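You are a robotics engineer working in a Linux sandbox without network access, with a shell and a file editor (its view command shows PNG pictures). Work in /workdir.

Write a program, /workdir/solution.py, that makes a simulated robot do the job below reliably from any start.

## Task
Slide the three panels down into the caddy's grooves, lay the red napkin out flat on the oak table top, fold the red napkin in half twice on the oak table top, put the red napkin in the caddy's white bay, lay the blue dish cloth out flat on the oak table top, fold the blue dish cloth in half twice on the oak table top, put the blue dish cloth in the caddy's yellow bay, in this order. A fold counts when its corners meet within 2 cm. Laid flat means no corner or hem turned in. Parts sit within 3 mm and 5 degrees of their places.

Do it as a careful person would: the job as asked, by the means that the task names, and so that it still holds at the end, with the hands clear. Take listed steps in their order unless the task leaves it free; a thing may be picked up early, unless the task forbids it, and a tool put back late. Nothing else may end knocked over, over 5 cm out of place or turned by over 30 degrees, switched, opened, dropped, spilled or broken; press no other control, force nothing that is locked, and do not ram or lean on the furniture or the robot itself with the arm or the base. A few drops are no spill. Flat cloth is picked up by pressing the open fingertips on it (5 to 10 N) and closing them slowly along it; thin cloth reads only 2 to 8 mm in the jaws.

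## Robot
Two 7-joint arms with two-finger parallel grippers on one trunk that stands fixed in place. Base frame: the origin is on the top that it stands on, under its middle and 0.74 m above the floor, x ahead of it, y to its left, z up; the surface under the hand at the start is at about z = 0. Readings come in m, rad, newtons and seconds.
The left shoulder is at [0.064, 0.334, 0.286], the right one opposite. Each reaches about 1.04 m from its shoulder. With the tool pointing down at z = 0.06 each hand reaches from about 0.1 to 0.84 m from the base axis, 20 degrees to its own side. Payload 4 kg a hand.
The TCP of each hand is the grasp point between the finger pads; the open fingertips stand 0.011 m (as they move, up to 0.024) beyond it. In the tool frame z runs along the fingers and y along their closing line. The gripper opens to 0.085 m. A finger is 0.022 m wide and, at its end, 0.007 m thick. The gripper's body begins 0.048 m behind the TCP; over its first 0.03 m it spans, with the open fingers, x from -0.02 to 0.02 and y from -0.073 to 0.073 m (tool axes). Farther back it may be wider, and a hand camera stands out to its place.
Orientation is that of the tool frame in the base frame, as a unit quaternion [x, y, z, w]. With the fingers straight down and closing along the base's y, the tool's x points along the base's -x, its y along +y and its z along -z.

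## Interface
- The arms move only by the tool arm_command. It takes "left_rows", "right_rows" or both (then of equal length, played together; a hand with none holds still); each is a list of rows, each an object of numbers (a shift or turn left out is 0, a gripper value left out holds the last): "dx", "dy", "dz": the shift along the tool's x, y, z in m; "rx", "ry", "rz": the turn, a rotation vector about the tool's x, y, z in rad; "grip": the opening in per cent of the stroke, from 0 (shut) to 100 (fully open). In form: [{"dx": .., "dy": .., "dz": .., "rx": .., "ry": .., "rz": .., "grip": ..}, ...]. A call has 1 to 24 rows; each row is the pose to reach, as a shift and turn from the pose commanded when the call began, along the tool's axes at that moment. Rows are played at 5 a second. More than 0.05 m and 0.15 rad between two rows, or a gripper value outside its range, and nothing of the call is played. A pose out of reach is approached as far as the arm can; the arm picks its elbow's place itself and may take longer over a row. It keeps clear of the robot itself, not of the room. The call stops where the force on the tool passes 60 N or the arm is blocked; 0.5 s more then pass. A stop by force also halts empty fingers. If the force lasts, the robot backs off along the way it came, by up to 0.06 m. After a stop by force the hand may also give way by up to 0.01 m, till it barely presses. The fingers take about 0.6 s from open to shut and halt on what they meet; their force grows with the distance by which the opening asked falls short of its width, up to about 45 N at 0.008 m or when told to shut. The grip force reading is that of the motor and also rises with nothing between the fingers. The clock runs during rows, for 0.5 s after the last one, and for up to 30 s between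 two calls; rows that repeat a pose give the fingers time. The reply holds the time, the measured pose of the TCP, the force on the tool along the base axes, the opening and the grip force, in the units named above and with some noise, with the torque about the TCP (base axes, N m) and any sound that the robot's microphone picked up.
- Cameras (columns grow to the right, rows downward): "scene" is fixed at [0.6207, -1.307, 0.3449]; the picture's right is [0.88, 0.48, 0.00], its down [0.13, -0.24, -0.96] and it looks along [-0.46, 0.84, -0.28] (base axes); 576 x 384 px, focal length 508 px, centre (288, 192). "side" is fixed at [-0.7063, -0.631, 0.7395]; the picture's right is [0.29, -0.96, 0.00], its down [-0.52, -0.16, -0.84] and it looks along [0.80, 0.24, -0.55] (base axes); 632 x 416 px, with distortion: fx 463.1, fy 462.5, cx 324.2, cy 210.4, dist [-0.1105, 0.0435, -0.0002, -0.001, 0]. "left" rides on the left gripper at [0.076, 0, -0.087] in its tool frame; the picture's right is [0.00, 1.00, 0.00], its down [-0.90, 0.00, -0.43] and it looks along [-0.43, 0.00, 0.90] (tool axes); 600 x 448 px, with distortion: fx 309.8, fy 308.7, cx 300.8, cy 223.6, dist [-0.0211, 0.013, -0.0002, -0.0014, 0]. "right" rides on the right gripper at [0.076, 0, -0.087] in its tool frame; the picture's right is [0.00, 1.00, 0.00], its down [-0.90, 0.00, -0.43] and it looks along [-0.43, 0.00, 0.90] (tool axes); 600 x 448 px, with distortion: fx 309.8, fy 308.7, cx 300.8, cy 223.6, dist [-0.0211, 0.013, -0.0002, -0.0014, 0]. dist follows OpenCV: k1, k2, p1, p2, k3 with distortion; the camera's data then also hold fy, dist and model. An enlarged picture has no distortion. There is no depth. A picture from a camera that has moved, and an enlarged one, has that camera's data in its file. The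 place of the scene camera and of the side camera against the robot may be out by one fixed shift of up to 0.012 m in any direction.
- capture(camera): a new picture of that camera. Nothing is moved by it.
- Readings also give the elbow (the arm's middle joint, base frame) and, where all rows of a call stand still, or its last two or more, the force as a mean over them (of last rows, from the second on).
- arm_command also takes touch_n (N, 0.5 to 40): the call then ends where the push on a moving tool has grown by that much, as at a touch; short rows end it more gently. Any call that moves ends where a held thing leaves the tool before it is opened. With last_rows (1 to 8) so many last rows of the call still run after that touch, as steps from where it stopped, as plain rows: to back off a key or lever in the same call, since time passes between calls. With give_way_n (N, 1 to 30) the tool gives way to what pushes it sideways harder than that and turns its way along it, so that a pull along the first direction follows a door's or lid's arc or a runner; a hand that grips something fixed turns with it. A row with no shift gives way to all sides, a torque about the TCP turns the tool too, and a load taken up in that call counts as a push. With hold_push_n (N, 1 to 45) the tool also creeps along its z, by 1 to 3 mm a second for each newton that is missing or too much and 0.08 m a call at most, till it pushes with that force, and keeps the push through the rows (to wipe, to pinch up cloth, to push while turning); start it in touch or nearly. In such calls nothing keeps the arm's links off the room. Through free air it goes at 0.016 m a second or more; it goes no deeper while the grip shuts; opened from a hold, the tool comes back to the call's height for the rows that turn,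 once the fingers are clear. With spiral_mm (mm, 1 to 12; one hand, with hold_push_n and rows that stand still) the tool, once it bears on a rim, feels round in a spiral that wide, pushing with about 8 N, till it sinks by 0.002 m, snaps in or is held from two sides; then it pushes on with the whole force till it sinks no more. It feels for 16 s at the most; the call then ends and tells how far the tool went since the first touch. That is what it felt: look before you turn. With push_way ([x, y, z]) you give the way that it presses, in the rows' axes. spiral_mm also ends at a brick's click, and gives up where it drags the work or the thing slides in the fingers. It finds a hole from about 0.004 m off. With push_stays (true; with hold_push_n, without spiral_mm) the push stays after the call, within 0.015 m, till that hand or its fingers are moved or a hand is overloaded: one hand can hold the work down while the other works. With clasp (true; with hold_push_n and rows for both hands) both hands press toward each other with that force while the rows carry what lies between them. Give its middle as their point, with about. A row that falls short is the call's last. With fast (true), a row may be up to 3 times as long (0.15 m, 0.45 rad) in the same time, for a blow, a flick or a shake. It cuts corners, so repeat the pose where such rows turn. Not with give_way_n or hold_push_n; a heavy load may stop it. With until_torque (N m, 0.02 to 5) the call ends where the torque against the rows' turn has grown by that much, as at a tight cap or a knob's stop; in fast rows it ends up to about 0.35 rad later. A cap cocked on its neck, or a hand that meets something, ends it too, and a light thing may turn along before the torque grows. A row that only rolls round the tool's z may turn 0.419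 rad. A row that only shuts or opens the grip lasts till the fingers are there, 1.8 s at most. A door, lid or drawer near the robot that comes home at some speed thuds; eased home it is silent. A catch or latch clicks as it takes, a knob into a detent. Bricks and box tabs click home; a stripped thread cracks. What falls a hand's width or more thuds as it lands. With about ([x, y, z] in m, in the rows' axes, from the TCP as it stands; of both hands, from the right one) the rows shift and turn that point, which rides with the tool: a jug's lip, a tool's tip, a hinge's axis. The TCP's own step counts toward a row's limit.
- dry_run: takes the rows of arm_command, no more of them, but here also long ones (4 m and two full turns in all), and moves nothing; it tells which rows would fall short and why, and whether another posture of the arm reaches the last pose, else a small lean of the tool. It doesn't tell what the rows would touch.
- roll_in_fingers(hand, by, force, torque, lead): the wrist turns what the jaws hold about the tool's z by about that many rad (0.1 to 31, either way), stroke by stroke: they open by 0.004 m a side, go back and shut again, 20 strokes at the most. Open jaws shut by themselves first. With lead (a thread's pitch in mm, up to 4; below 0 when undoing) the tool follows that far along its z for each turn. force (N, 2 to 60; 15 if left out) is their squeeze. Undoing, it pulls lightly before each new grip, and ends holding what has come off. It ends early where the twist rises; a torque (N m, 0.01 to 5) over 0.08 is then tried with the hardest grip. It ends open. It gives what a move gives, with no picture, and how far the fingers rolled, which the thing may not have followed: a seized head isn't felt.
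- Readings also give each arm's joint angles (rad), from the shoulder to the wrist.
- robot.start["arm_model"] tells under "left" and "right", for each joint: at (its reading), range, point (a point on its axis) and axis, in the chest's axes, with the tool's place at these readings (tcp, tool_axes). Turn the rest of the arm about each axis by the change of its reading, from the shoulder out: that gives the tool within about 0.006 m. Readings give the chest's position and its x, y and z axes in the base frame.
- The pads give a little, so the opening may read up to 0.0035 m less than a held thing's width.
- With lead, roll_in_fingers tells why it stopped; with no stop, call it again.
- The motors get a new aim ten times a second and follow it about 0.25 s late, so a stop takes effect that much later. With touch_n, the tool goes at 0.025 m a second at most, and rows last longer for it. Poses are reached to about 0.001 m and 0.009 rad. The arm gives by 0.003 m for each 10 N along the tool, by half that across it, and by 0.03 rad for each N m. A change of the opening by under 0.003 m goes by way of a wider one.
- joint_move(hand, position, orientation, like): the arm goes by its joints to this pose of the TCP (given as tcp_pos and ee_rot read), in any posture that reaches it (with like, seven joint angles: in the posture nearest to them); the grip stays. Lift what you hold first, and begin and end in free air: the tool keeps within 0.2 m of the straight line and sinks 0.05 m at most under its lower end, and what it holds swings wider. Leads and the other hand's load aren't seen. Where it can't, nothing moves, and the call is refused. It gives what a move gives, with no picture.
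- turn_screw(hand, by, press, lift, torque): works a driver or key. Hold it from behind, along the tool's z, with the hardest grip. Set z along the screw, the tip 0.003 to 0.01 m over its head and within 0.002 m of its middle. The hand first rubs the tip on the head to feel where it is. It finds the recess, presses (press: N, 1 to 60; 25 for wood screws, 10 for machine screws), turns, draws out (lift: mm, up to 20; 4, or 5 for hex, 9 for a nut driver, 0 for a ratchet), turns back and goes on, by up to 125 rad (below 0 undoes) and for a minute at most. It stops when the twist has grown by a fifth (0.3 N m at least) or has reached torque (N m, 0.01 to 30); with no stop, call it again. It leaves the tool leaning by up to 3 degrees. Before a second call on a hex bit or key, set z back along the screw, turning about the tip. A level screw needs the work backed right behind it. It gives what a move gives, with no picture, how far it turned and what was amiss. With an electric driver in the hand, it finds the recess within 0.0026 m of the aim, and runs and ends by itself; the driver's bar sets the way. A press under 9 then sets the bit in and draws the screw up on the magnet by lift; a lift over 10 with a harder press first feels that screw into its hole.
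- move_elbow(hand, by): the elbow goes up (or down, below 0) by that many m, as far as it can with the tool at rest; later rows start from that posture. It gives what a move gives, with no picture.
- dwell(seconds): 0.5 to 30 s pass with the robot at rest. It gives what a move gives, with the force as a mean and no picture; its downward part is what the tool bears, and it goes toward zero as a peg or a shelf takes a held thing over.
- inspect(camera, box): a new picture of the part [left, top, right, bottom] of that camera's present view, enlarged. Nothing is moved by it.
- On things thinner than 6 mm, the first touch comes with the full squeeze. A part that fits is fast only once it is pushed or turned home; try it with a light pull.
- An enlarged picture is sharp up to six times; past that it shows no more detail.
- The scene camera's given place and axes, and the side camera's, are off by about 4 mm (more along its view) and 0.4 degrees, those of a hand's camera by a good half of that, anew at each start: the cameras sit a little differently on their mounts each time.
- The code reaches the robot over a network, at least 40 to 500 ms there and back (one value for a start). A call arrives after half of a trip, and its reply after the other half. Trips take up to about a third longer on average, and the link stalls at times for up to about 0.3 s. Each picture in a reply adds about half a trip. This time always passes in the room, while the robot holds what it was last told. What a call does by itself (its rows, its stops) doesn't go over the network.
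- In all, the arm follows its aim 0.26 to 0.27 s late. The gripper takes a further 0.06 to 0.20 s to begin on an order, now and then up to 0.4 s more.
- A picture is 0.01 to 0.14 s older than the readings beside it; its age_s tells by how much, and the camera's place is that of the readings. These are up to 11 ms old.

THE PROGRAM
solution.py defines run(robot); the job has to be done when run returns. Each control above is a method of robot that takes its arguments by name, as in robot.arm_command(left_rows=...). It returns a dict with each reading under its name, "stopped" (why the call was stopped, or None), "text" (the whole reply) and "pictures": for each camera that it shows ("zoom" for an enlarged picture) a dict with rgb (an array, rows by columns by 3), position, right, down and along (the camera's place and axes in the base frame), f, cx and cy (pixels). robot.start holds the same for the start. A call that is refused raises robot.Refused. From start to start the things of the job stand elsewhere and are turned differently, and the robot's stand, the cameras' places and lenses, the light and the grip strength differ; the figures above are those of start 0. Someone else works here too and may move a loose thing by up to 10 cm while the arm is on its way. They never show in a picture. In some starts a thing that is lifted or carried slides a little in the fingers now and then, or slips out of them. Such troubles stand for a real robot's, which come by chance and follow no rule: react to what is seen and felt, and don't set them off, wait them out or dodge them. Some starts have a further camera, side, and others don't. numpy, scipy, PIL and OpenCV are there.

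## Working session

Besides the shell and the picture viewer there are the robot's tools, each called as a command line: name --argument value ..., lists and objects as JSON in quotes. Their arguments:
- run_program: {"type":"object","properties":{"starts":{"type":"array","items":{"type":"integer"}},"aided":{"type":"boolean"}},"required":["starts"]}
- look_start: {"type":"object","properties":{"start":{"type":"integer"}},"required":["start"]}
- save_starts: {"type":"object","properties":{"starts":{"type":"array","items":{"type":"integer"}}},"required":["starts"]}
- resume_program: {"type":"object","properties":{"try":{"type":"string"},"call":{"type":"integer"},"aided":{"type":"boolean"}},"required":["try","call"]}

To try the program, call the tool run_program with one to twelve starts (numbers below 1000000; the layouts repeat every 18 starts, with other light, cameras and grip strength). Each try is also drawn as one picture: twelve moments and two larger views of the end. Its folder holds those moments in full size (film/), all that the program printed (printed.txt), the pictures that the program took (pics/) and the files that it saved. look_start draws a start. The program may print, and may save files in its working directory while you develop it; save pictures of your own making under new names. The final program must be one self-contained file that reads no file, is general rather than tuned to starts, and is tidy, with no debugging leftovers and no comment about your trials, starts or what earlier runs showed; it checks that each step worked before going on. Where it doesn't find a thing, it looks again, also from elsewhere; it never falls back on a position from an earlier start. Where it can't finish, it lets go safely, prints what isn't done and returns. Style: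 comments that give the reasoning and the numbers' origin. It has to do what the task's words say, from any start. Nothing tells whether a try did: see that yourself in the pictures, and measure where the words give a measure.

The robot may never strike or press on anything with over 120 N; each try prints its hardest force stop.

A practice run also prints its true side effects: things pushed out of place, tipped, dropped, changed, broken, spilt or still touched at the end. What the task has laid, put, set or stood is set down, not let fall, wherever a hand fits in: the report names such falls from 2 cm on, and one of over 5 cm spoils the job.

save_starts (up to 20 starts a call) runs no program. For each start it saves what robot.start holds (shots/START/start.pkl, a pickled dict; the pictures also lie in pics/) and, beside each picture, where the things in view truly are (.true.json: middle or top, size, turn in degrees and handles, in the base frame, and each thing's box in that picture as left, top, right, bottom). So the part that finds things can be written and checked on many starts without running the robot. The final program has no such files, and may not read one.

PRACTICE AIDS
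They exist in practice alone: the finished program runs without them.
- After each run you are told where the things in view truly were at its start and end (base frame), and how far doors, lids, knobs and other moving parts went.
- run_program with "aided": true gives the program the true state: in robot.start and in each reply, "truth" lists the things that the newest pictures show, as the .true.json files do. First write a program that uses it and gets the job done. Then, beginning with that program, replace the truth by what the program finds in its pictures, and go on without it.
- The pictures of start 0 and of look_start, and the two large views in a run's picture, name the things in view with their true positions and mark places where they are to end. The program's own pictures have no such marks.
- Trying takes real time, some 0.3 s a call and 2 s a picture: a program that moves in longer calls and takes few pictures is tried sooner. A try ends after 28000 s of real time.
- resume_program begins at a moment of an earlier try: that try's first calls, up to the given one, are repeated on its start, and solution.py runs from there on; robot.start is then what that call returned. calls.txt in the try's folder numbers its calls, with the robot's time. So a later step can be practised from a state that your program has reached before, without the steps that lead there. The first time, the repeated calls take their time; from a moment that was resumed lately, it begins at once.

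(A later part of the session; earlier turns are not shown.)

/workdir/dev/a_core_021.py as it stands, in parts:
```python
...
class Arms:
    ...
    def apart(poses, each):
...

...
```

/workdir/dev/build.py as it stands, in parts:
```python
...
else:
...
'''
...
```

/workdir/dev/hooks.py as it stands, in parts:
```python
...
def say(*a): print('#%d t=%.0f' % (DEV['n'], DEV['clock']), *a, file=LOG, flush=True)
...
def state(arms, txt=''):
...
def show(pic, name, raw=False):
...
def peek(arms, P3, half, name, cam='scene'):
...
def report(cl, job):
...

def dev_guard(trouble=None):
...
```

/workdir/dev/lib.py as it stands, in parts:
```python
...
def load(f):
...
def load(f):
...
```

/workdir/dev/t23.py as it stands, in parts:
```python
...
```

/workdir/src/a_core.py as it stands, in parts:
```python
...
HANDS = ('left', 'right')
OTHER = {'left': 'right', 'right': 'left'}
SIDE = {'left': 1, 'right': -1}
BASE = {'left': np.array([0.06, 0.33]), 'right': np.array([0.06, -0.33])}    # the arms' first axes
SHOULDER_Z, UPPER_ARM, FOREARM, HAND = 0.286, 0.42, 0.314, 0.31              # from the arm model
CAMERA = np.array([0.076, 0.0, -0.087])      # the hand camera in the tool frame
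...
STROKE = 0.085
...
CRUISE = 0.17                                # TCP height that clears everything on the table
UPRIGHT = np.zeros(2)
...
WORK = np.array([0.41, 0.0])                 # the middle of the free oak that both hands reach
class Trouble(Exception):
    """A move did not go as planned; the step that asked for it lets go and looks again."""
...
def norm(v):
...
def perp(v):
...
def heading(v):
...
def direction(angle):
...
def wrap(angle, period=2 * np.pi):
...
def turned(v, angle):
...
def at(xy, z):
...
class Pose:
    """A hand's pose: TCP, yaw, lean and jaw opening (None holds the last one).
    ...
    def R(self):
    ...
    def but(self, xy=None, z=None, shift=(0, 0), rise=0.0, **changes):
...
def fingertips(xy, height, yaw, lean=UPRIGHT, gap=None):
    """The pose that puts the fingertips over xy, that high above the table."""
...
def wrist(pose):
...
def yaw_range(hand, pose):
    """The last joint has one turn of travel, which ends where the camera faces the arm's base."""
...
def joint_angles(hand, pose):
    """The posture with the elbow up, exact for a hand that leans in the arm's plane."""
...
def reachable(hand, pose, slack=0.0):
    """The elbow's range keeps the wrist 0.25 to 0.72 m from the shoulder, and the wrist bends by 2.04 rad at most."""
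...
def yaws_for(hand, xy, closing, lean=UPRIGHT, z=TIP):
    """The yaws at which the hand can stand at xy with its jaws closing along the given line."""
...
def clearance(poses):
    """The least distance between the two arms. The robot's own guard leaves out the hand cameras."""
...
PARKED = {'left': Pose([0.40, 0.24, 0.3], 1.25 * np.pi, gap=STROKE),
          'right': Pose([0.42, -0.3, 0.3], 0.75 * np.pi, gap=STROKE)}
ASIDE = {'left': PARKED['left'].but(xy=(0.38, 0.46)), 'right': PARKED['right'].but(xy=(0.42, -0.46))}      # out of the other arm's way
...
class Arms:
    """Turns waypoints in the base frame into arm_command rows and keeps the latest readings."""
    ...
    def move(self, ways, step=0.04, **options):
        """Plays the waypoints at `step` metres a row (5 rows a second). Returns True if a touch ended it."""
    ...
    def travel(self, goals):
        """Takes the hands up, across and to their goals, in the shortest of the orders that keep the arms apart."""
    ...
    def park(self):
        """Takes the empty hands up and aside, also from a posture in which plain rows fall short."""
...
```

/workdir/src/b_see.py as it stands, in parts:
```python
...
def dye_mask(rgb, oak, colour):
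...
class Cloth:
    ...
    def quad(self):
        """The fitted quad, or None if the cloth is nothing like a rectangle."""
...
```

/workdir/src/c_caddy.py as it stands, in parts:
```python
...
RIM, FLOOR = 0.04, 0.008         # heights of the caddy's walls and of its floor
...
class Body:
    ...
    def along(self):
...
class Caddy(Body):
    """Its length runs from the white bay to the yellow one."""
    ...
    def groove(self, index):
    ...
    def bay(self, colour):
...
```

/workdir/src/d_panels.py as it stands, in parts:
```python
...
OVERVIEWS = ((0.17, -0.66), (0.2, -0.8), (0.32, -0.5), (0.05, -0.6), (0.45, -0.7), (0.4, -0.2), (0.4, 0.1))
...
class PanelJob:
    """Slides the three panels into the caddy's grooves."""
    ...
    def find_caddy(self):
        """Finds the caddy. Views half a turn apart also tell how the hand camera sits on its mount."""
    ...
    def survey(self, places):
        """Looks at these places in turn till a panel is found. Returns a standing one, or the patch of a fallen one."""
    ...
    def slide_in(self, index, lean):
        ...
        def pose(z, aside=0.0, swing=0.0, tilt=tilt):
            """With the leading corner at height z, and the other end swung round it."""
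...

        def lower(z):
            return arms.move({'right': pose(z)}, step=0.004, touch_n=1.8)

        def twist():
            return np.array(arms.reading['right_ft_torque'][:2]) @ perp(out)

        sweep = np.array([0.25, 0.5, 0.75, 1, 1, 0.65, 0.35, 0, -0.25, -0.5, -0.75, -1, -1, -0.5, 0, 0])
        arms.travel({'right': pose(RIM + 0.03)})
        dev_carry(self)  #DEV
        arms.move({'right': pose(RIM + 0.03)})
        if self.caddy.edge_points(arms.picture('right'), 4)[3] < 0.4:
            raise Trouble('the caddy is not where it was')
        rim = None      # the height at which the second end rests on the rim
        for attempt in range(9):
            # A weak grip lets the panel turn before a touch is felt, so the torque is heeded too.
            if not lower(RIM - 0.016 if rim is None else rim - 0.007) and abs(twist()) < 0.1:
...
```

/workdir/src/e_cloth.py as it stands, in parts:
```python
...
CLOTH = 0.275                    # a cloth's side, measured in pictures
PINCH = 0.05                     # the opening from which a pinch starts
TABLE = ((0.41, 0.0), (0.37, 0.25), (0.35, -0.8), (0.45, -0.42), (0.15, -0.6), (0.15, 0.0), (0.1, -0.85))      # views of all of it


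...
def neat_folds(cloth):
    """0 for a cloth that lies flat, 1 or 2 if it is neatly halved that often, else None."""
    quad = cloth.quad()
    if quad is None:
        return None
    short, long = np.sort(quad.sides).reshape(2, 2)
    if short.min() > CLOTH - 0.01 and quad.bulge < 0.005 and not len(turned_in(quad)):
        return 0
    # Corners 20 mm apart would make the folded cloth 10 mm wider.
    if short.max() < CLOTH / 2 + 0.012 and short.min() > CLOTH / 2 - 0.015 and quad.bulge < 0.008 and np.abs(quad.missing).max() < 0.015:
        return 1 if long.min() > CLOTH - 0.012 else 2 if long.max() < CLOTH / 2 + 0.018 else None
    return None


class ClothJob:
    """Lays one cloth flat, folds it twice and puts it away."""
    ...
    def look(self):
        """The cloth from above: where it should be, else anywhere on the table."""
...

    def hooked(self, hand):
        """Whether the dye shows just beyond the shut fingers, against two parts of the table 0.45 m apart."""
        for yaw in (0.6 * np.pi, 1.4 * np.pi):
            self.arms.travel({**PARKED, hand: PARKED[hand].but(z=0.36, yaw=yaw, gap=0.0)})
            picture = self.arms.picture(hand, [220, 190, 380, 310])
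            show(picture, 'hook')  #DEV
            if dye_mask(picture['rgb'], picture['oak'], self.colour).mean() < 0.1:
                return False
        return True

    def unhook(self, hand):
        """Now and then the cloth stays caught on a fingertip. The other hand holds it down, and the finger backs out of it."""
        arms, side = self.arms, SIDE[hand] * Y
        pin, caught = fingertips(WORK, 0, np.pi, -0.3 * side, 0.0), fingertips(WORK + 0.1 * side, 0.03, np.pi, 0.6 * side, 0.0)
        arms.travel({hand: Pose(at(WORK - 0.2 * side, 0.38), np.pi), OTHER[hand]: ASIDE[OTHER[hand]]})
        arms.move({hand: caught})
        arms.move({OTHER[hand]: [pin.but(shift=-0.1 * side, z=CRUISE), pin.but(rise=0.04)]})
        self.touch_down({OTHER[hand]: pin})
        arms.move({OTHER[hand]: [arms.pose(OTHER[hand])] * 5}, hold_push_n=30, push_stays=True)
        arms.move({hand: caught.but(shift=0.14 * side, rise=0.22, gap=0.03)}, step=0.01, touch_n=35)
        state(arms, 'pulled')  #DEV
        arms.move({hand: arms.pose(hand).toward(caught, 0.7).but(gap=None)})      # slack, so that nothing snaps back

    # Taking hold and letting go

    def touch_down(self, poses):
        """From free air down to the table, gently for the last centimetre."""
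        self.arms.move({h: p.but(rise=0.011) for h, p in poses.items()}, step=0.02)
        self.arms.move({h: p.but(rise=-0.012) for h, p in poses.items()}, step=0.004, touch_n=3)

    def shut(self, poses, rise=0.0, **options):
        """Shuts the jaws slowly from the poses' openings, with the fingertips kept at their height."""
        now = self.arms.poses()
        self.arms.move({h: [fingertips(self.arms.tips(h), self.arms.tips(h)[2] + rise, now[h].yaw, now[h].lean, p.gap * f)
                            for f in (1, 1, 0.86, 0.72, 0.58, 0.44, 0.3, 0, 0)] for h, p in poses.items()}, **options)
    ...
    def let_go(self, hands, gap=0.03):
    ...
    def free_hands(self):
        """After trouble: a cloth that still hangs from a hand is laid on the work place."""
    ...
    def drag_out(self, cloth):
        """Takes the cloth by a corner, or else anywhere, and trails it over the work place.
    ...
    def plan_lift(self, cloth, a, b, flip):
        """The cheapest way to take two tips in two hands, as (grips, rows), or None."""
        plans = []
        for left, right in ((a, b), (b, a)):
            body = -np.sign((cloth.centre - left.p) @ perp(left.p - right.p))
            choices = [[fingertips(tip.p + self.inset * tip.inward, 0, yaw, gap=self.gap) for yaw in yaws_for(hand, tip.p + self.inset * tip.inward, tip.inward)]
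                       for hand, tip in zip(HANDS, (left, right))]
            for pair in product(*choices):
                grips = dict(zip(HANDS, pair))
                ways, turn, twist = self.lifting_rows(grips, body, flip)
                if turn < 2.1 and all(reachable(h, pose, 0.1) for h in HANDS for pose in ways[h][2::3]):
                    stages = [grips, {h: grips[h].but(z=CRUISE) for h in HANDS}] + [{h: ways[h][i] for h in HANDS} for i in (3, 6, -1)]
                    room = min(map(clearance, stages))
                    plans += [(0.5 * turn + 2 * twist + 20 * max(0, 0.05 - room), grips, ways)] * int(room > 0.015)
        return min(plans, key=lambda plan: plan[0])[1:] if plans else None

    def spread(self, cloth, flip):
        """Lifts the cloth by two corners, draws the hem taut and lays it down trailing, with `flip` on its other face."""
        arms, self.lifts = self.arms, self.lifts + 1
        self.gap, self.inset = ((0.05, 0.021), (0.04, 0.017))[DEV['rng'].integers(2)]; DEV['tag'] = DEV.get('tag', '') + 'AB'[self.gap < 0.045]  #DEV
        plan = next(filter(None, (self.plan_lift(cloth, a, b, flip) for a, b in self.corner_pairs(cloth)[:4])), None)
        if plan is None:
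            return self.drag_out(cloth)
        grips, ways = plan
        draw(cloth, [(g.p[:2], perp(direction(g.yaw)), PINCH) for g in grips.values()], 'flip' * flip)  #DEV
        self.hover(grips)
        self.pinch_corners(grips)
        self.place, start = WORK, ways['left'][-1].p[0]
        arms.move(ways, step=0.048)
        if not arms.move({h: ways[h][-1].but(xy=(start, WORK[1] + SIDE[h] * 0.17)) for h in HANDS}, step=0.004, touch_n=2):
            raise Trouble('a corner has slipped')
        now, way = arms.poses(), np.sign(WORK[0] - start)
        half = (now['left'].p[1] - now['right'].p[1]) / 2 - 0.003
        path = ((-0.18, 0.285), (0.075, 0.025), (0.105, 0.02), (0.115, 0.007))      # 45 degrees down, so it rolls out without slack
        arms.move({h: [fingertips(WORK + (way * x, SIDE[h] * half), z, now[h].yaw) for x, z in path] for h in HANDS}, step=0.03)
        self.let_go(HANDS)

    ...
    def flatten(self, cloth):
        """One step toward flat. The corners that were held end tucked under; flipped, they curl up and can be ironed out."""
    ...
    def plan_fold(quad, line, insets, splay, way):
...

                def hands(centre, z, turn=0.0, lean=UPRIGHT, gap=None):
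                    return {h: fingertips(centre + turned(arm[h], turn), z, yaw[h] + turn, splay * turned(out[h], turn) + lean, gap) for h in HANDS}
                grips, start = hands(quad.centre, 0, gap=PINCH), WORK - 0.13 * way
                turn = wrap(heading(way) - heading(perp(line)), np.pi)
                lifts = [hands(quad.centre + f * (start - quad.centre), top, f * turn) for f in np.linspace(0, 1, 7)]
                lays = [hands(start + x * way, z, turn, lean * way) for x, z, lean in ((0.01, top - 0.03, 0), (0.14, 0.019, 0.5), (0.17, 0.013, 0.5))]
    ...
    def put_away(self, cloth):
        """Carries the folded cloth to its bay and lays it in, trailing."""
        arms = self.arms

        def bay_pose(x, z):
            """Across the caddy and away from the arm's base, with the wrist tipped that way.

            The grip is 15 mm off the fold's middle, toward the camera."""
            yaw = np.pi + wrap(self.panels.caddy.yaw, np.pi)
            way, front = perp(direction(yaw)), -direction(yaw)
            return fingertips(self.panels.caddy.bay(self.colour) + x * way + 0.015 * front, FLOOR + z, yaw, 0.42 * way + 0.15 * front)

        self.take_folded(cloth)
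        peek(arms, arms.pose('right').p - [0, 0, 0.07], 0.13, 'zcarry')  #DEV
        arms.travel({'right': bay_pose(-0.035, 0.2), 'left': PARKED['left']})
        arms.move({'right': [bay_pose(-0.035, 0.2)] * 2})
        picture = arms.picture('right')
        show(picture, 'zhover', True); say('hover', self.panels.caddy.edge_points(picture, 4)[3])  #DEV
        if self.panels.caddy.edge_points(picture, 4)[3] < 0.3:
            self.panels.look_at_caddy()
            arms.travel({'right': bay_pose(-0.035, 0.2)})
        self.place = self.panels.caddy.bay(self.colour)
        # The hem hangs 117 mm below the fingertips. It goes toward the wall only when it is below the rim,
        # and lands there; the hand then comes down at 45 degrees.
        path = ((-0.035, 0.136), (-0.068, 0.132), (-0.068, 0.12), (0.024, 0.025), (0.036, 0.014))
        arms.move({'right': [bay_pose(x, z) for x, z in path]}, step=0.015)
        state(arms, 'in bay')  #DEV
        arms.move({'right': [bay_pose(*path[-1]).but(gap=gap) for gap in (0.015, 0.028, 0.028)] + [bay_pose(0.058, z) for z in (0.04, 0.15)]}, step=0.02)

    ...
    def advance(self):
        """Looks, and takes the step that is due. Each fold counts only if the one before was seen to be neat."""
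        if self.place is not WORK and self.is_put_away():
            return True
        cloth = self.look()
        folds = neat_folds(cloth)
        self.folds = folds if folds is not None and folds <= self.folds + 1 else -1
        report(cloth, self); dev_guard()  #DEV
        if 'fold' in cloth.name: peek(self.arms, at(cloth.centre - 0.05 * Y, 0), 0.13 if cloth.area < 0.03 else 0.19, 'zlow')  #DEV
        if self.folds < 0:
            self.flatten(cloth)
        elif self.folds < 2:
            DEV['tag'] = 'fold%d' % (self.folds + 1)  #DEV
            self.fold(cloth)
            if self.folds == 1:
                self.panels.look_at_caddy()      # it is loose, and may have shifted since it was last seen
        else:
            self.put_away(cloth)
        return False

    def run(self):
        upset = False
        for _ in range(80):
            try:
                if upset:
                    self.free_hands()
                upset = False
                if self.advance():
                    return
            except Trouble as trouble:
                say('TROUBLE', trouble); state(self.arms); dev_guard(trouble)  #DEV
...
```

```bash
cd /workdir && cat dev/mock2.py; cat > dev/t31.py <<'E'
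exec(open('/workdir/dev/lib.py').read())
import json
for k in range(18):
    T=None
    for f in glob.glob('/workdir/shots/%d/pics/*.true.json'%k):
        d=json.load(open(f)); d=d if isinstance(d,list) else d.get('things',d)
        for t in d:
            if t['name']=='linen caddy': T=t
    c=Caddy(T['centre'][:2], wrap(np.radians(T['yaw']),np.pi/2))
    out=[]
    for b in (-0.5,0.5):
        yaw=wrap(c.yaw,np.pi); way,front=-perp(direction(yaw)),-direction(yaw)
        for x,z in ((-0.082,0.2),(-0.082,0.135),(0.036,0.014)):
            p=fingertips(c.groove(b)+x*way+0.015*front,FLOOR+z,yaw,0.42*way+0.15*front)
            out.append('%.3f %.3f j6 %.2f %s'%(norm(p.p[:2]-BASE['right']),norm(wrist(p)-at(BASE['right'],SHOULDER_Z)),joint_angles('right',p)[5],'ok' if reachable('right',p) else 'NO'))
    print(k,np.round(c.xy,3),'%.0f'%np.degrees(c.yaw),' | '.join(out[:4]))
E
python3 dev/t31.py; python3 dev/t29.py 023 | grep fold2
```

```text
"""exec this: gives m (solution module), new() -> (arms, job), Fake(angle, a, b, centre)"""
import sys, os, pickle, numpy as np, cv2, importlib.util, time
src = open('/workdir/dev/mock.py').read().split("os.makedirs('/tmp/mock'")[0]; exec(src)
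os.makedirs('/tmp/mock', exist_ok=True); os.chdir('/tmp/mock')
spec = importlib.util.spec_from_file_location('sol', '/workdir/solution.py'); m = importlib.util.module_from_spec(spec); spec.loader.exec_module(m)
for name in ('peek', 'draw', 'show'): setattr(m, name, lambda *a, **k: None)
class Fake:
    def __init__(s, ang, a, b, c=None):
        c = m.WORK if c is None else np.array(c); u = m.direction(ang); v = m.perp(u); s.centre = c; s.area = a * b
        s.corners = np.array([c - u * a / 2 - v * b / 2, c + u * a / 2 - v * b / 2, c + u * a / 2 + v * b / 2, c - u * a / 2 + v * b / 2])
        s.edges = np.roll(s.corners, -1, 0) - s.corners; s.sides = np.linalg.norm(s.edges, axis=1); s.u = u
    axis = m.Quad.axis
    def quad(s): return s
    def stripes(s): return s.u
def new(cls=None, colour='red'):
    r = Robot(1, []); a = m.Arms(r); a.picture = lambda *x, **k: None
    p = m.PanelJob(a); p.caddy = m.Caddy([0.19, -0.545], 0.1); p.known = lambda: []
    a.look_down('right', m.WORK, 0.6, np.pi)
    return a, (cls or m.ClothJob)(a, p, colour)
0 [ 0.188 -0.547] 7 0.160 0.367 j6 1.35 ok | 0.160 0.331 j6 1.10 ok | 0.277 0.409 j6 0.89 ok | 0.240 0.386 j6 1.26 ok
1 [ 0.19  -0.547] 6 0.158 0.365 j6 1.35 ok | 0.158 0.329 j6 1.09 ok | 0.275 0.407 j6 0.88 ok | 0.243 0.387 j6 1.25 ok
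2 [ 0.203 -0.557] 9 0.175 0.378 j6 1.35 ok | 0.175 0.344 j6 1.11 ok | 0.293 0.424 j6 0.92 ok | 0.254 0.400 j6 1.27 ok
3 [ 0.165 -0.546] 0 0.144 0.355 j6 1.34 ok | 0.144 0.318 j6 1.08 ok | 0.262 0.394 j6 0.85 ok | 0.234 0.377 j6 1.24 ok
4 [ 0.175 -0.536] 7 0.149 0.360 j6 1.35 ok | 0.149 0.323 j6 1.09 ok | 0.266 0.399 j6 0.87 ok | 0.223 0.373 j6 1.25 ok
5 [ 0.187 -0.562] -6 0.149 0.352 j6 1.33 ok | 0.149 0.314 j6 1.07 ok | 0.266 0.391 j6 0.84 ok | 0.272 0.397 j6 1.22 ok
6 [ 0.198 -0.524] 7 0.137 0.349 j6 1.34 ok | 0.137 0.311 j6 1.07 ok | 0.255 0.386 j6 0.84 ok | 0.236 0.375 j6 1.23 ok
7 [ 0.2   -0.545] 0 0.145 0.350 j6 1.33 ok | 0.145 0.313 j6 1.07 ok | 0.262 0.389 j6 0.84 ok | 0.261 0.391 j6 1.23 ok
8 [ 0.185 -0.554] 2 0.156 0.363 j6 1.34 ok | 0.156 0.326 j6 1.09 ok | 0.274 0.404 j6 0.88 ok | 0.251 0.390 j6 1.25 ok
9 [ 0.173 -0.564] 4 0.170 0.376 j6 1.35 ok | 0.170 0.341 j6 1.11 ok | 0.288 0.420 j6 0.91 ok | 0.244 0.393 j6 1.27 ok
10 [ 0.192 -0.543] 1 0.144 0.351 j6 1.34 ok | 0.144 0.314 j6 1.07 ok | 0.261 0.390 j6 0.84 ok | 0.252 0.386 j6 1.23 ok
11 [ 0.185 -0.557] 2 0.159 0.365 j6 1.34 ok | 0.159 0.329 j6 1.09 ok | 0.277 0.407 j6 0.88 ok | 0.252 0.392 j6 1.25 ok
12 [ 0.197 -0.573] 5 0.182 0.383 j6 1.35 ok | 0.182 0.349 j6 1.11 ok | 0.300 0.430 j6 0.93 ok | 0.266 0.409 j6 1.27 ok
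13 [ 0.209 -0.55 ] 7 0.164 0.369 j6 1.34 ok | 0.164 0.333 j6 1.10 ok | 0.282 0.412 j6 0.89 ok | 0.259 0.398 j6 1.25 ok
14 [ 0.189 -0.55 ] -2 0.145 0.351 j6 1.33 ok | 0.145 0.313 j6 1.07 ok | 0.262 0.390 j6 0.84 ok | 0.259 0.389 j6 1.23 ok
15 [ 0.165 -0.578] 6 0.189 0.392 j6 1.37 ok | 0.189 0.359 j6 1.13 ok | 0.306 0.439 j6 0.96 ok | 0.243 0.400 j6 1.29 ok
16 [ 0.244 -0.529] 4 0.149 0.347 j6 1.32 ok | 0.149 0.309 j6 1.06 ok | 0.263 0.385 j6 0.82 ok | 0.285 0.402 j6 1.21 ok
17 [ 0.203 -0.545] 14 0.174 0.379 j6 1.36 ok | 0.174 0.345 j6 1.11 ok | 0.291 0.423 j6 0.92 ok | 0.238 0.391 j6 1.28 ok
start73/p022_redfold2.pkl A186 alongY 136 X 137 [138. 136. 135. 136.] m [5. 5. 0. 7.] g2.9 sk0.05 2
start73/p040_bluefold2.pkl A195 alongY 141 X 137 [135. 136. 141. 147.] m [ 8. -1.  1.  4.] g1.2 sk0.06 2
start73/p057_bluefold2.pkl A215 alongY 142 X 155 [162. 143. 149. 142.] m [13.  7. 10.  6.] g2.6 sk0.05 None
start73/p073_bluefold2.pkl A195 alongY 141 X 138 [137. 138. 138. 143.] m [5. 1. 2. 3.] g1.3 sk0.02 2
start74/p021_redfold2.pkl A190 alongY 137 X 138 [137. 135. 138. 140.] m [7. 1. 2. 3.] g2.1 sk0.02 2
start74/p042_bluefold2.pkl A205 alongY 141 X 144 [145. 139. 143. 144.] m [7. 2. 1. 3.] g1.4 sk0.04 2
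start76/p021_redfold2.pkl A187 alongY 135 X 136 [133. 132. 140. 139.] m [ 3. -1.  0.  3.] g2.0 sk0.09 2
start76/p046_bluefold2.pkl A198 alongY 140 X 141 [147. 138. 134. 143.] m [9. 2. 2. 4.] g1.7 sk0.09 2
start77/p020_redfold2.pkl A190 alongY 136 X 138 [140. 136. 137. 136.] m [3. 3. 1. 2.] g2.1 sk0.05 2
start77/p039_bluefold2.pkl A196 alongY 141 X 137 [137. 138. 137. 144.] m [5. 1. 1. 3.] g2.3 sk0.04 2
start77/p059_redfold2.pkl A187 alongY 135 X 138 [137. 134. 140. 136.] m [ 4.  4. -0.  4.] g1.5 sk0.08 2
start78/p020_redfold2.pkl A187 alongY 135 X 137 [135. 133. 139. 138.] m [ 3.  2. -2.  3.] g2.5 sk0.12 2
start78/p051_bluefold2.pkl A196 alongY 142 X 137 [136. 142. 139. 143.] m [1. 3. 1. 6.] g1.8 sk0.05 2
start79/p022_redfold2.pkl A188 alongY 136 X 137 [134. 135. 140. 138.] m [6. 2. 1. 4.] g1.7 sk0.07 2
start79/p049_bluefold2.pkl A195 alongY 140 X 139 [137. 139. 141. 140.] m [2. 2. 3. 5.] g1.5 sk0.06 2
start79/p076_bluefold2.pkl A189 alongY 139 X 137 [134. 134. 141. 145.] m [13.  5.  3.  4.] g2.5 sk0.10 2
start80/p025_redfold2.pkl A182 alongY 135 X 132 [135. 133. 130. 137.] m [ 2. -0.  1.  3.] g3.0 sk0.04 2
start80/p045_bluefold2.pkl A199 alongY 139 X 143 [144. 133. 142. 144.] m [ 9. -0.  1.  5.] g2.2 sk0.06 2
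start80/p071_bluefold2.pkl A200 alongY 144 X 138 [139. 133. 138. 156.] m [11.  3.  2.  4.] g3.2 sk0.11 None
start80/p083_bluefold2.pkl A193 alongY 141 X 135 [134. 141. 135. 141.] m [-6.  5. -1.  5.] g2.5 sk0.08 2
start81/p043_redfold2.pkl A189 alongY 135 X 138 [136. 136. 140. 135.] m [3. 3. 2. 3.] g1.9 sk0.04 2
start81/p065_bluefold2.pkl A197 alongY 142 X 138 [139. 140. 138. 144.] m [6. 4. 0. 3.] g1.1 sk0.04 2
start82/p024_redfold2.pkl A191 alongY 138 X 137 [135. 134. 140. 143.] m [ 5.  1. -1.  5.] g2.5 sk0.08 2
start82/p046_bluefold2.pkl A190 alongY 139 X 136 [132. 137. 140. 141.] m [3. 3. 0. 5.] g1.3 sk0.13 2
start82/p066_redfold2.pkl A190 alongY 139 X 137 [142. 140. 132. 138.] m [7. 2. 6. 1.] g4.3 sk0.07 2
start83/p031_redfold2.pkl A197 alongY 137 X 146 [155. 133. 137. 142.] m [19.  4.  2.  4.] g5.2 sk0.11 None
start83/p052_redfold2.pkl A196 alongY 146 X 138 [138. 130. 139. 162.] m [ 7.  3. -2. 20.] g2.0 sk0.25 None
start83/p070_redfold2.pkl A212 alongY 163 X 140 [156. 143. 128. 186.] m [28.  9.  0. 16.] g13.2 sk0.34 None
```

```bash
cd /workdir && cp src/e_cloth.py dev/e_cloth_023.py && python3 dev/t29.py 023 | grep fold1 | awk '{print $0}' | cut -c1-120 | head -40; python3 - <<'E'
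import re
s=open('/workdir/src/e_cloth.py').read()
def rep(a,b):
    global s
    assert s.count(a)==1,(s.count(a),a)
    s=s.replace(a,b)
rep("""PINCH = 0.05                     # the opening from which a pinch starts
""","""PINCH = 0.05                     # the opening from which a pinch starts
CORNER_PINCH, INSET = 0.04, 0.017      # that at a corner, and how far in from the tip; a wider one jams on the bunch it gathers
""")
a=s.index("    def hooked(self, hand):"); b=s.index("    # Taking hold and letting go")
s=s[:a]+'''    def hooked(self, hand):
        """Whether the dye shows just beyond the fingers, against two parts of the table 0.45 m apart."""
        for yaw in (0.6 * np.pi, 1.4 * np.pi):
            self.arms.travel({**PARKED, hand: PARKED[hand].but(z=0.36, yaw=yaw, gap=0.025)})
            picture = self.arms.picture(hand, [200, 170, 400, 320])
            show(picture, 'hook'); say('hook share', hand, dye_mask(picture['rgb'], picture['oak'], self.colour).mean())  #DEV
            if dye_mask(picture['rgb'], picture['oak'], self.colour).mean() < 0.02:
                return False
        return True

    def unhook(self, hand):
        """Now and then the cloth stays caught on a fingertip. The other hand holds it down, and the finger backs out of it."""
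        arms, other, side = self.arms, OTHER[hand], SIDE[hand] * Y
        caught = fingertips(WORK + 0.07 * side, 0.04, np.pi + SIDE[hand] * np.pi / 2, 0.7 * side, 0.025)
        pin = fingertips(WORK, 0, np.pi - SIDE[hand] * np.pi / 2, gap=0.01)
        arms.travel({hand: caught.but(shift=-0.2 * side, rise=0.2), other: ASIDE[other]})
        arms.move({hand: caught}, step=0.03)
        arms.move({other: [pin.but(shift=-0.1 * side, z=CRUISE), pin.but(rise=0.04)]})
        self.touch_down({other: pin})
        arms.move({other: [arms.pose(other)] * 5}, hold_push_n=25, push_stays=True)
        peek(arms, at(WORK + 0.03 * side, 0.03), 0.12, 'zpin')  #DEV
        for pull in (10, 10, 10, 10):
            stuck = arms.move({hand: arms.pose(hand).but(p=caught.p - 0.09 * caught.R[:, 2])}, step=0.004, touch_n=pull)
            state(arms, 'pulled %s' % stuck); show(arms.picture(hand, [200, 170, 400, 320]), 'zpull')  #DEV
            if not stuck:
                break
            now = arms.pose(hand)
            arms.move({hand: [now.but(yaw=now.yaw + turn) for turn in (0.7, -0.7, 0)]})
            state(arms, 'rolled')  #DEV
        else:
            arms.move({hand: caught})      # slack, so that nothing snaps back
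        self.let_go(HANDS)

'''+s[b:]
rep("""            choices = [[fingertips(tip.p + self.inset * tip.inward, 0, yaw, gap=self.gap) for yaw in yaws_for(hand, tip.p + self.inset * tip.inward, tip.inward)]
                       for hand, tip in zip(HANDS, (left, right))]
""","""            choices = [[fingertips(tip.p + INSET * tip.inward, 0, yaw, gap=CORNER_PINCH)
                        for yaw in yaws_for(hand, tip.p + INSET * tip.inward, tip.inward)] for hand, tip in zip(HANDS, (left, right))]
""")
rep("""        self.gap, self.inset = ((0.05, 0.021), (0.04, 0.017))[DEV['rng'].integers(2)]; DEV['tag'] = DEV.get('tag', '') + 'AB'[self.gap < 0.045]  #DEV
""","")
rep("""step=0.004, touch_n=2):
            raise Trouble('a corner has slipped')
""","""step=0.004, touch_n=TAUT):
            raise Trouble('a corner has slipped')
        state(arms, 'taut')  #DEV
""")
rep("PINCH = 0.05       ","TAUT = 2\nPINCH = 0.05       ")
# fold slack
rep("""                def hands(centre, z, turn=0.0, lean=UPRIGHT, gap=None):
                    return {h: fingertips(centre + turned(arm[h], turn), z, yaw[h] + turn, splay * turned(out[h], turn) + lean, gap) for h in HANDS}
""","""                def hands(centre, z, turn=0.0, lean=UPRIGHT, gap=None):
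                    slack = 0.001 * bool(splay and z)      # the tent has drawn the fold line tight
                    return {h: fingertips(centre + turned(arm[h] - slack * out[h], turn), z, yaw[h] + turn,
                                          splay * turned(out[h], turn) + lean, gap) for h in HANDS}
""")
rep("""            yaw = np.pi + wrap(self.panels.caddy.yaw, np.pi)
            way, front = perp(direction(yaw)), -direction(yaw)
            return fingertips(self.panels.caddy.bay(self.colour) + x * way + 0.015 * front, FLOOR + z, yaw, 0.42 * way + 0.15 * front)
""","""            yaw = wrap(self.panels.caddy.yaw, np.pi)
            way, front = -perp(direction(yaw)), -direction(yaw)
            return fingertips(self.panels.caddy.bay(self.colour) + x * way + 0.015 * front, FLOOR + z, yaw, 0.42 * way + 0.15 * front)
""")
s=s.replace("bay_pose(-0.035, 0.2)","bay_pose(-0.08, 0.2)")
rep("""        # The hem hangs 117 mm below the fingertips. It goes toward the wall only when it is below the rim,
        # and lands there; the hand then comes down at 45 degrees.
        path = ((-0.035, 0.136), (-0.068, 0.132), (-0.068, 0.12), (0.024, 0.025), (0.036, 0.014))
""","""        # The hem hangs 105 to 125 mm below the fingertips. It lands next to the wall with the hand
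        # already under way, so that no corner is tucked; the hand then comes down at 45 degrees.
        path = ((-0.08, 0.14), (-0.07, 0.118), (0.026, 0.025), (0.04, 0.014))
""")
rep("bay_pose(0.058, z)","bay_pose(0.06, z)")
rep("""        self.folds = folds if folds is not None and folds <= self.folds + 1 else -1
""","""        self.folds, spoilt = (folds, False) if folds is not None and folds <= self.folds + 1 else (-1, self.folds >= 0)
""")
rep("""        if self.folds < 0:
            self.flatten(cloth)
""","""        if spoilt and cloth.area < 0.7 * CLOTH ** 2:      # lifted by two corners, it would stay folded
            DEV['tag'] = 'drag'  #DEV
            self.drag_out(cloth)
        elif self.folds < 0:
            self.flatten(cloth)
""")
rep("for _ in range(80):","for _ in range(150):")
rep("np.abs(quad.missing).max() < 0.015:","np.abs(quad.missing).max() < 0.012:")
open('/workdir/src/e_cloth.py','w').write(s)
s=open('/workdir/src/d_panels.py').read()
s=s.replace("pose(RIM + 0.03)","pose(RIM + 0.05)")
open('/workdir/src/d_panels.py','w').write(s)
E
grep -n "RIM + 0.05" -A3 src/d_panels.py | head -20; grep -h "slide 0" runs/023_start*/log.txt | head -3; sed -n 1,40p runs/023_start72/calls.txt | cut -c1-160 | tail -22
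```

```text
start73/p018_redfold1.pkl A385 alongY 137 X 277 [276. 136. 279. 138.] m [4. 4. 2. 1.] g2.2 sk0.03 1
start73/p036_bluefold1.pkl A400 alongY 142 X 282 [283. 141. 280. 142.] m [ 5. 11.  1.  1.] g2.2 sk0.03 1
start73/p053_bluefold1.pkl A389 alongY 137 X 282 [284. 139. 281. 136.] m [4. 9. 0. 0.] g0.9 sk0.03 1
start73/p069_bluefold1.pkl A398 alongY 142 X 279 [278. 141. 280. 143.] m [5. 4. 1. 1.] g1.8 sk0.03 1
start74/p017_redfold1.pkl A383 alongY 137 X 277 [275. 138. 279. 137.] m [6. 3. 2. 1.] g2.8 sk0.03 1
start74/p038_bluefold1.pkl A400 alongY 142 X 280 [277. 141. 284. 142.] m [4. 4. 2. 2.] g0.9 sk0.03 1
start76/p017_redfold1.pkl A385 alongY 139 X 276 [274. 137. 278. 140.] m [ 6.  6. -1.  0.] g1.1 sk0.04 1
start76/p042_bluefold1.pkl A400 alongY 142 X 281 [280. 139. 281. 144.] m [9. 4. 1. 1.] g1.3 sk0.03 1
start77/p016_redfold1.pkl A386 alongY 138 X 277 [279. 138. 276. 139.] m [5. 2. 1. 1.] g3.1 sk0.02 1
start77/p035_bluefold1.pkl A396 alongY 141 X 279 [275. 141. 282. 142.] m [6. 1. 2. 1.] g1.5 sk0.04 1
start77/p055_redfold1.pkl A379 alongY 136 X 278 [281. 137. 276. 135.] m [ 6.  9. -1.  1.] g1.8 sk0.03 1
start78/p016_redfold1.pkl A383 alongY 138 X 275 [274. 137. 277. 139.] m [5. 2. 1. 2.] g2.3 sk0.03 1
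start78/p047_bluefold1.pkl A392 alongY 141 X 277 [274. 141. 280. 142.] m [5. 6. 1. 1.] g1.4 sk0.04 1
start79/p018_redfold1.pkl A386 alongY 138 X 277 [273. 138. 281. 138.] m [4. 1. 1. 3.] g2.2 sk0.03 1
start79/p045_bluefold1.pkl A395 alongY 140 X 279 [276. 140. 282. 141.] m [ 1.  5. -0.  3.] g1.9 sk0.05 1
start79/p072_bluefold1.pkl A384 alongY 137 X 278 [277. 137. 280. 137.] m [ 5.  5.  3. -1.] g2.5 sk0.03 1
start80/p021_redfold1.pkl A366 alongY 134 X 274 [277. 140. 270. 128.] m [ 6.  8.  0. -5.] g4.0 sk0.05 1
start80/p041_bluefold1.pkl A393 alongY 139 X 280 [278. 139. 283. 139.] m [ 6.  4.  1. -1.] g1.2 sk0.03 1
start80/p067_bluefold1.pkl A396 alongY 141 X 280 [278. 140. 282. 142.] m [ 7.  5. -1.  1.] g2.3 sk0.02 1
start80/p079_bluefold1.pkl A398 alongY 142 X 279 [278. 142. 281. 142.] m [5. 3. 2. 1.] g1.1 sk0.03 1
start81/p039_redfold1.pkl A384 alongY 138 X 277 [277. 138. 277. 137.] m [6. 5. 0. 2.] g1.3 sk0.01 1
start81/p061_bluefold1.pkl A397 alongY 142 X 279 [278. 140. 279. 144.] m [ 5.  5. -0.  0.] g1.8 sk0.03 1
start82/p020_redfold1.pkl A384 alongY 138 X 276 [273. 138. 280. 138.] m [2. 7. 2. 2.] g1.7 sk0.04 1
start82/p042_bluefold1.pkl A393 alongY 141 X 277 [277. 141. 277. 141.] m [ 7.  5.  1. -1.] g2.3 sk0.01 1
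start82/p062_redfold1.pkl A382 alongY 138 X 276 [273. 139. 278. 137.] m [6. 6. 2. 2.] g2.4 sk0.04 1
start83/p027_redfold1.pkl A387 alongY 138 X 278 [280. 138. 276. 138.] m [7. 2. 1. 1.] g2.1 sk0.02 1
start83/p048_redfold1.pkl A384 alongY 138 X 277 [278. 137. 275. 139.] m [ 7.  8.  1. -1.] g1.6 sk0.04 1
start83/p066_redfold1.pkl A371 alongY 136 X 270 [268. 133. 273. 140.] m [ 8.  8. -2.  0.] g2.9 sk0.07 1
154:        arms.travel({'right': pose(RIM + 0.05)})
155-        dev_carry(self)  #DEV
156:        arms.move({'right': pose(RIM + 0.05)})
157-        if self.caddy.edge_points(arms.picture('right'), 4)[3] < 0.4:
158-            raise Trouble('the caddy is not where it was')
159-        rim = None      # the height at which the second end rests on the rim
#25 t=49 slide 0 z -1.4 T -0.17
#103 t=210 slide 0 z -7.8 T -0.04
#127 t=252 slide 0 z -10.9 T 0.16
19 40.1 s arm_command
20 41.2 s arm_command
21 44.4 s arm_command
22 45.2 s arm_command
23 45.3 s capture
24 48.0 s arm_command
25 49.4 s arm_command
26 53.2 s arm_command
27 54.3 s arm_command
28 55.7 s arm_command
29 56.5 s arm_command
30 58.4 s arm_command
31 59.4 s arm_command
32 60.9 s arm_command
33 64.7 s arm_command
34 67.0 s arm_command
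35 67.1 s capture
36 69.5 s arm_command
37 74.4 s arm_command
38 75.2 s arm_command
39 75.3 s inspect
40 79.0 s arm_command
```

```bash
cd /workdir && cat > dev/exp19.py <<'E'
def look_low(arms, P, angles, theta, d, name):
    for a in angles:
        u = direction(a); C = np.asarray(P) + d * at(np.sin(theta) * u, np.cos(theta))
        for k in (-1, 0, 1):
            pose = Pose(C, heading(-u) + 2 * np.pi * k, (theta - 0.155) * u, STROKE); pose = pose.but(p=pose.p - pose.R @ CAMERA)
            if reachable('right', pose):
                arms.travel({'right': pose}); arms.move({'right': pose})
                return show(dict(rgb=arms.picture('right', [170, 30, 430, 225])['rgb'][::-1, ::-1]), name)
    say('no low view')
_is_put_away = ClothJob.is_put_away
def is_put_away(self):
    ok = _is_put_away(self)
    if self.colour == 'red':
        look_low(self.arms, at(self.panels.caddy.bay('red') + [-0.045, 0.02], FLOOR), (3.45, 3.6, 3.75, 3.9), 1.0, 0.24, 'zlowbay')
    return True
ClothJob.is_put_away = is_put_away
Caddy.bay = lambda self, colour: self.groove((0.5 if colour == 'red' else -0.5) * np.sign(self.along[0]))
def run(robot):
    global TAUT, CORNER_PINCH, INSET
    DEV['limit'] = 2500
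    arms = Arms(robot); panels = PanelJob(arms)
    if DEV.get('mock'): panels.run()
    else: panels.find_caddy(); panels.survey([np.array(xy) for xy in OVERVIEWS[1:]])
    say('PANELS DONE')
    job = ClothJob(arms, panels, 'red'); upset = False; n = 0
    CORNER_PINCH, INSET = 0.05, 0.021
    try:
        while time.time() - DEV['t0'] < 850 and n < DEV.get('mock', 99):
            try:
                n += 1
                if upset: job.free_hands()
                upset = False
                cloth = job.look(); report(cloth, job)
                if norm(cloth.centre - WORK) > 0.2: job.drag_out(cloth)
                else:
                    TAUT = int(DEV['rng'].choice([4, 8, 14])); DEV['tag'] = 'flip%d' % TAUT
                    job.spread(cloth, True)
                    if DEV.get('mock'): job.unhook('left'); arms.park(); job.unhook('right')
            except Trouble as trouble:
                say('TROUBLE', trouble); state(arms); dev_guard(trouble); upset = True
        TAUT, CORNER_PINCH, INSET = 2, 0.04, 0.017; job.lifts = 0
        say('NORMAL')
        if upset: job.free_hands()
        job.run(); say('RED DONE')
        if time.time() - DEV['t0'] < 1750:
            job = ClothJob(arms, panels, 'blue'); job.run(); say('BLUE DONE')
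    except GiveUp as e: say('GIVEUP', e)
    arms.park()
E
python3 dev/build.py dev/exp19.py; P=$(ls runs/021_start60/p0*.pkl | grep -v 'look\|zhover'); W=0.002 PRE="$(cat dev/pre.txt)
Caddy.edge_points = lambda *a: (0,0,0,1)
DEV['mock']=2" python3 dev/mock.py 6 $P | cut -c1-200 | grep -v pinched | tail -70; python3 dev/t23.py 2>&1 | cut -c1-150 | tail -30
```

```text
1852 lines
LOW left [0.475 0.127 0.016]
LOW left [0.478 0.128 0.014]
LOW left [0.478 0.128 0.013]
LOW left [0.478 0.128 0.013]
LOW left [0.478 0.128 0.013]
LOW left [0.268 0.113 0.016]
LOW left [0.265 0.112 0.014]
LOW left [0.265 0.112 0.013]
LOW left [0.265 0.112 0.013]
LOW left [0.265 0.112 0.013]
LOW left [0.265 0.087 0.016]
LOW left [0.262 0.088 0.014]
LOW left [0.259 0.09  0.012]
LOW left [0.259 0.09  0.011]
LOW left [0.259 0.09  0.011]
LOW left [0.259 0.09  0.011]
LT 011_reddraw folds -1 A742 s 273 273 273 272 m 6 11 16 4 b 21 10 16 8 g3
#99 t=225 RESULT 012_redplough folds -1 A747 s 272 275 275 271 m 5 11 6 5 b 19 12 14 8 g3
#107 t=242 RESULT 013_reddraw folds 0 A748 s 272 274 276 272 m 5 10 4 5 b 19 12 11 9 g3
#113 t=260 lifted real=9 l [0.525, -0.13, 0.186] w0.0020 F[0.4, 0.9, -0.4] j-0.1 | r [0.295, -0.13, 0.186] w0.0020 F[0.6, -0.1, 0.5] j0.6
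#120 t=277 RESULT 015_redfold1 folds 1 A381 s 278 139 277 136 m 8 6 -0 1 b 16 11 6 8 g2
#130 t=298 lifted real=11 l [0.28, 0.056, 0.187] w0.0020 F[0.4, 0.9, -0.4] j-0.1 | r [0.28, -0.032, 0.187] w0.0020 F[0.6, -0.1, 0.5] j0.6
#136 t=309 RESULT 018_redfold2 folds 2 A190 s 138 133 139 140 m 2 3 -0 5 b 8 9 8 10 g2
#151 t=336 hover 1
#152 t=341 in bay real=12 l [0.4, 0.24, 0.3] w0.0850 F[0.4, 0.9, -0.4] j-0.1 | r [0.274, -0.587, 0.044] w0.0020 F[0.6, -0.1, 0.5] j0.6
#160 t=354 RED DONE
#173 t=373 RESULT 028_blue folds -1 A275 
#184 t=399 RESULT 029_bluedrag folds -1 A274 
#190 t=411 taut real=15 l [0.23, 0.112, 0.345] w0.0020 F[0.4, 0.9, -0.4] j-0.1 | r [0.23, -0.112, 0.345] w0.0020 F[0.6, -0.1, 0.5] j0.6
#195 t=422 RESULT 030_bluespread folds -1 A613 
#202 t=440 taut real=16 l [0.59, 0.119, 0.345] w0.0020 F[0.4, 0.9, -0.4] j-0.1 | r [0.59, -0.119, 0.345] w0.0020 F[0.6, -0.1, 0.5] j0.6
#207 t=453 RESULT 031_bluespread folds -1 A766 s 276 274 275 281 m 2 -0 7 15 b 9 6 9 28 g1
#213 t=470 taut real=17 l [0.59, 0.119, 0.345] w0.0020 F[0.4, 0.9, -0.4] j-0.1 | r [0.59, -0.119, 0.345] w0.0020 F[0.6, -0.1, 0.5] j0.6
#219 t=484 RESULT 032_blueflip folds -1 A696 s 263 278 245 275 m 12 2 11 5 b 10 7 15 8 g2
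#242 t=536 RESULT 033_bluehems folds -1 A697 s 259 277 246 277 m 11 1 9 7 b 13 7 15 9 g2
#250 t=553 RESULT 034_blueplough folds -1 A696 s 260 279 244 276 m 11 2 10 7 b 13 8 13 8 g2
#256 t=570 taut real=19 l [0.59, 0.121, 0.345] w0.0020 F[0.4, 0.9, -0.4] j-0.1 | r [0.59, -0.121, 0.345] w0.0020 F[0.6, -0.1, 0.5] j0.6
#262 t=584 RESULT 035_blueflip folds -1 A727 s 267 290 284 260 m 3 11 19 40 b 9 10 8 45 g16
#276 t=618 RESULT 036_blueplough folds -1 A774 s 276 278 281 281 m 5 11 7 14 b 9 10 8 20 g10
#289 t=643 RESULT 037_bluedraw folds -1 A773 s 275 276 282 281 m 5 10 7 15 b 8 30 9 17 g12
#302 t=670 RESULT 038_blueplough folds -1 A780 s 277 277 282 281 m 6 11 7 7 b 9 11 9 11 g14
#309 t=687 taut real=23 l [0.23, 0.118, 0.345] w0.0020 F[0.4, 0.9, -0.4] j-0.1 | r [0.23, -0.118, 0.345] w0.0020 F[0.6, -0.1, 0.5] j0.6
#314 t=698 RESULT 039_blueflip folds -1 A720 s 261 274 263 274 m 3 7 3 10 b 9 21 7 27 g2
#327 t=723 RESULT 040_blueplough folds -1 A729 s 273 272 258 275 m 4 5 1 5 b 11 11 7 14 g2
#334 t=741 taut real=25 l [0.23, 0.116, 0.345] w0.0020 F[0.4, 0.9, -0.4] j-0.1 | r [0.23, -0.116, 0.345] w0.0020 F[0.6, -0.1, 0.5] j0.6
#339 t=754 RESULT 041_blueflip folds -1 A749 s 271 267 277 281 m 8 -0 16 8 b 13 9 26 10 g2
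#347 t=772 RESULT 042_blueplough folds -1 A762 s 274 274 276 279 m 7 2 8 7 b 13 9 22 9 g2
#355 t=788 RESULT 043_bluedraw folds 0 A763 s 274 274 275 280 m 7 2 3 6 b 13 10 12 7 g2
#361 t=806 lifted real=27 l [0.525, -0.13, 0.188] w0.0020 F[0.4, 0.9, -0.4] j-0.1 | r [0.295, -0.13, 0.188] w0.0020 F[0.6, -0.1, 0.5] j0.6
#368 t=824 RESULT 045_bluefold1 folds 1 A400 s 280 140 283 142 m 6 5 1 2 b 12 13 9 7 g1
#378 t=844 lifted real=29 l [0.28, 0.058, 0.189] w0.0020 F[0.4, 0.9, -0.4] j-0.1 | r [0.28, -0.034, 0.189] w0.0020 F[0.6, -0.1, 0.5] j0.6
#384 t=855 RESULT 048_bluefold2 folds 2 A197 s 145 137 136 142 m 5 2 1 5 b 9 11 9 11 g2
#399 t=884 hover 1
#400 t=888 in bay real=30 l [0.4, 0.24, 0.3] w0.0850 F[0.4, 0.9, -0.4] j-0.1 | r [0.08, -0.606, 0.044] w0.0020 F[0.6, -0.1, 0.5] j0.6

-40 (0, 0) ok23 NOPLAN ok2 ok45 
-40 (0.04, 0.03) ok23 NOPLAN ok2 ok45 
-40 (-0.04, -0.04) ok23 NOPLAN ok2 ok45 
-20 (0, 0) ok24 ok31 ok45 
-20 (0.04, 0.03) ok24 ok32 ok45 
-20 (-0.04, -0.04) ok24 ok32 ok45 
-8 (0, 0) ok33 ok31 ok45 
-8 (0.04, 0.03) ok24 ok32 ok45 
-8 (-0.04, -0.04) ok37 ok31 ok45 
0 (0, 0) ok33 ok31 ok43 
0 (0.04, 0.03) ok33 ok31 ok43 
0 (-0.04, -0.04) ok33 ok31 ok44 
8 (0, 0) ok33 ok31 ok43 
8 (0.04, 0.03) ok34 ok31 ok43 
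8 (-0.04, -0.04) ok33 ok31 ok44 
20 (0, 0) ok32 ok31 ok43 
20 (0.04, 0.03) ok33 ok32 ok43 
20 (-0.04, -0.04) ok32 ok31 ok43 
40 (0, 0) ok23 NOPLAN ok2 ok44 
40 (0.04, 0.03) ok23 ok32 ok44 
40 (-0.04, -0.04) ok22 NOPLAN ok2 TROUBLE the folded cloth lies out of reach 
{'left': (4.71, array([0.  , 0.33]))}
{'right': (1.57, array([-0.  , -0.33]))}
0.10000000000000009 [-0.10732059 -0.43287676]
```

```bash
cd /workdir && P=$(ls runs/021_start60/p0*.pkl | grep -v 'look\|zhover'); W=0.002 PRE="$(cat dev/pre.txt)
Caddy.edge_points = lambda *a: (0,0,0,1)
DEV['mock']=2" python3 dev/mock.py 6 $P | grep -v "^LOW\|^#" | head; grep -n "TROUBLE\|Error\|no low\|pulled\|rolled\|Trace" /tmp/mock/log.txt | cut -c1-200; cat > dev/t32.py <<'E'
exec(open('/workdir/dev/lib.py').read())
for hand in HANDS:
    other, side = OTHER[hand], SIDE[hand] * Y
    caught = fingertips(WORK + 0.07 * side, 0.04, np.pi + SIDE[hand] * np.pi / 2, 0.7 * side, 0.025)
    pin = fingertips(WORK, 0, np.pi - SIDE[hand] * np.pi / 2, gap=0.01)
    st = caught.but(shift=-0.2 * side, rise=0.2)
    print(hand, [reachable(hand,p) for p in (st,caught,caught.but(yaw=caught.yaw+.7),caught.but(yaw=caught.yaw-.7))], reachable(other,pin), [round(clearance({hand:caught.but(yaw=caught.yaw+t),other:pin}),3) for t in (0,.7,-.7)], yaw_range(hand,st), yaw_range(hand,caught), yaw_range(other,pin), joint_angles(hand,st)[5])
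E
python3 dev/t32.py
```

```text
LT 011_reddraw folds -1 A742 s 273 273 273 272 m 6 11 16 4 b 21 10 16 8 g3

7:#36 t=86 pulled False real=3 l [0.41, 0.143, 0.127] w0.0250 F[0.4, 0.9, -0.4] j-0.1 | r [0.41, -0.0, 0.025] w0.0100 F[0.6, -0.1, 0.5] j0.6
8:#47 t=111 pulled False real=3 l [0.41, -0.0, 0.025] w0.0100 F[0.4, 0.9, -0.4] j-0.1 | r [0.41, -0.143, 0.127] w0.0250 F[0.6, -0.1, 0.5] j0.6
left [np.True_, np.True_, np.True_, np.True_] True [np.float64(0.046), np.float64(0.027), np.float64(0.027)] (-0.44037578059924, 5.5028095265803465) (0.04264327835252024, 5.985828585532107) (0.9259948751934433, 6.86918018237303) 0.7461359048793708
right [np.True_, np.True_, np.True_, np.True_] True [np.float64(0.046), np.float64(0.027), np.float64(0.027)] (0.7803757805992401, 6.723561087778826) (0.2973567216474798, 6.240542028827066) (-0.5859948751934432, 5.357190431986143) 0.7461359048793708
```

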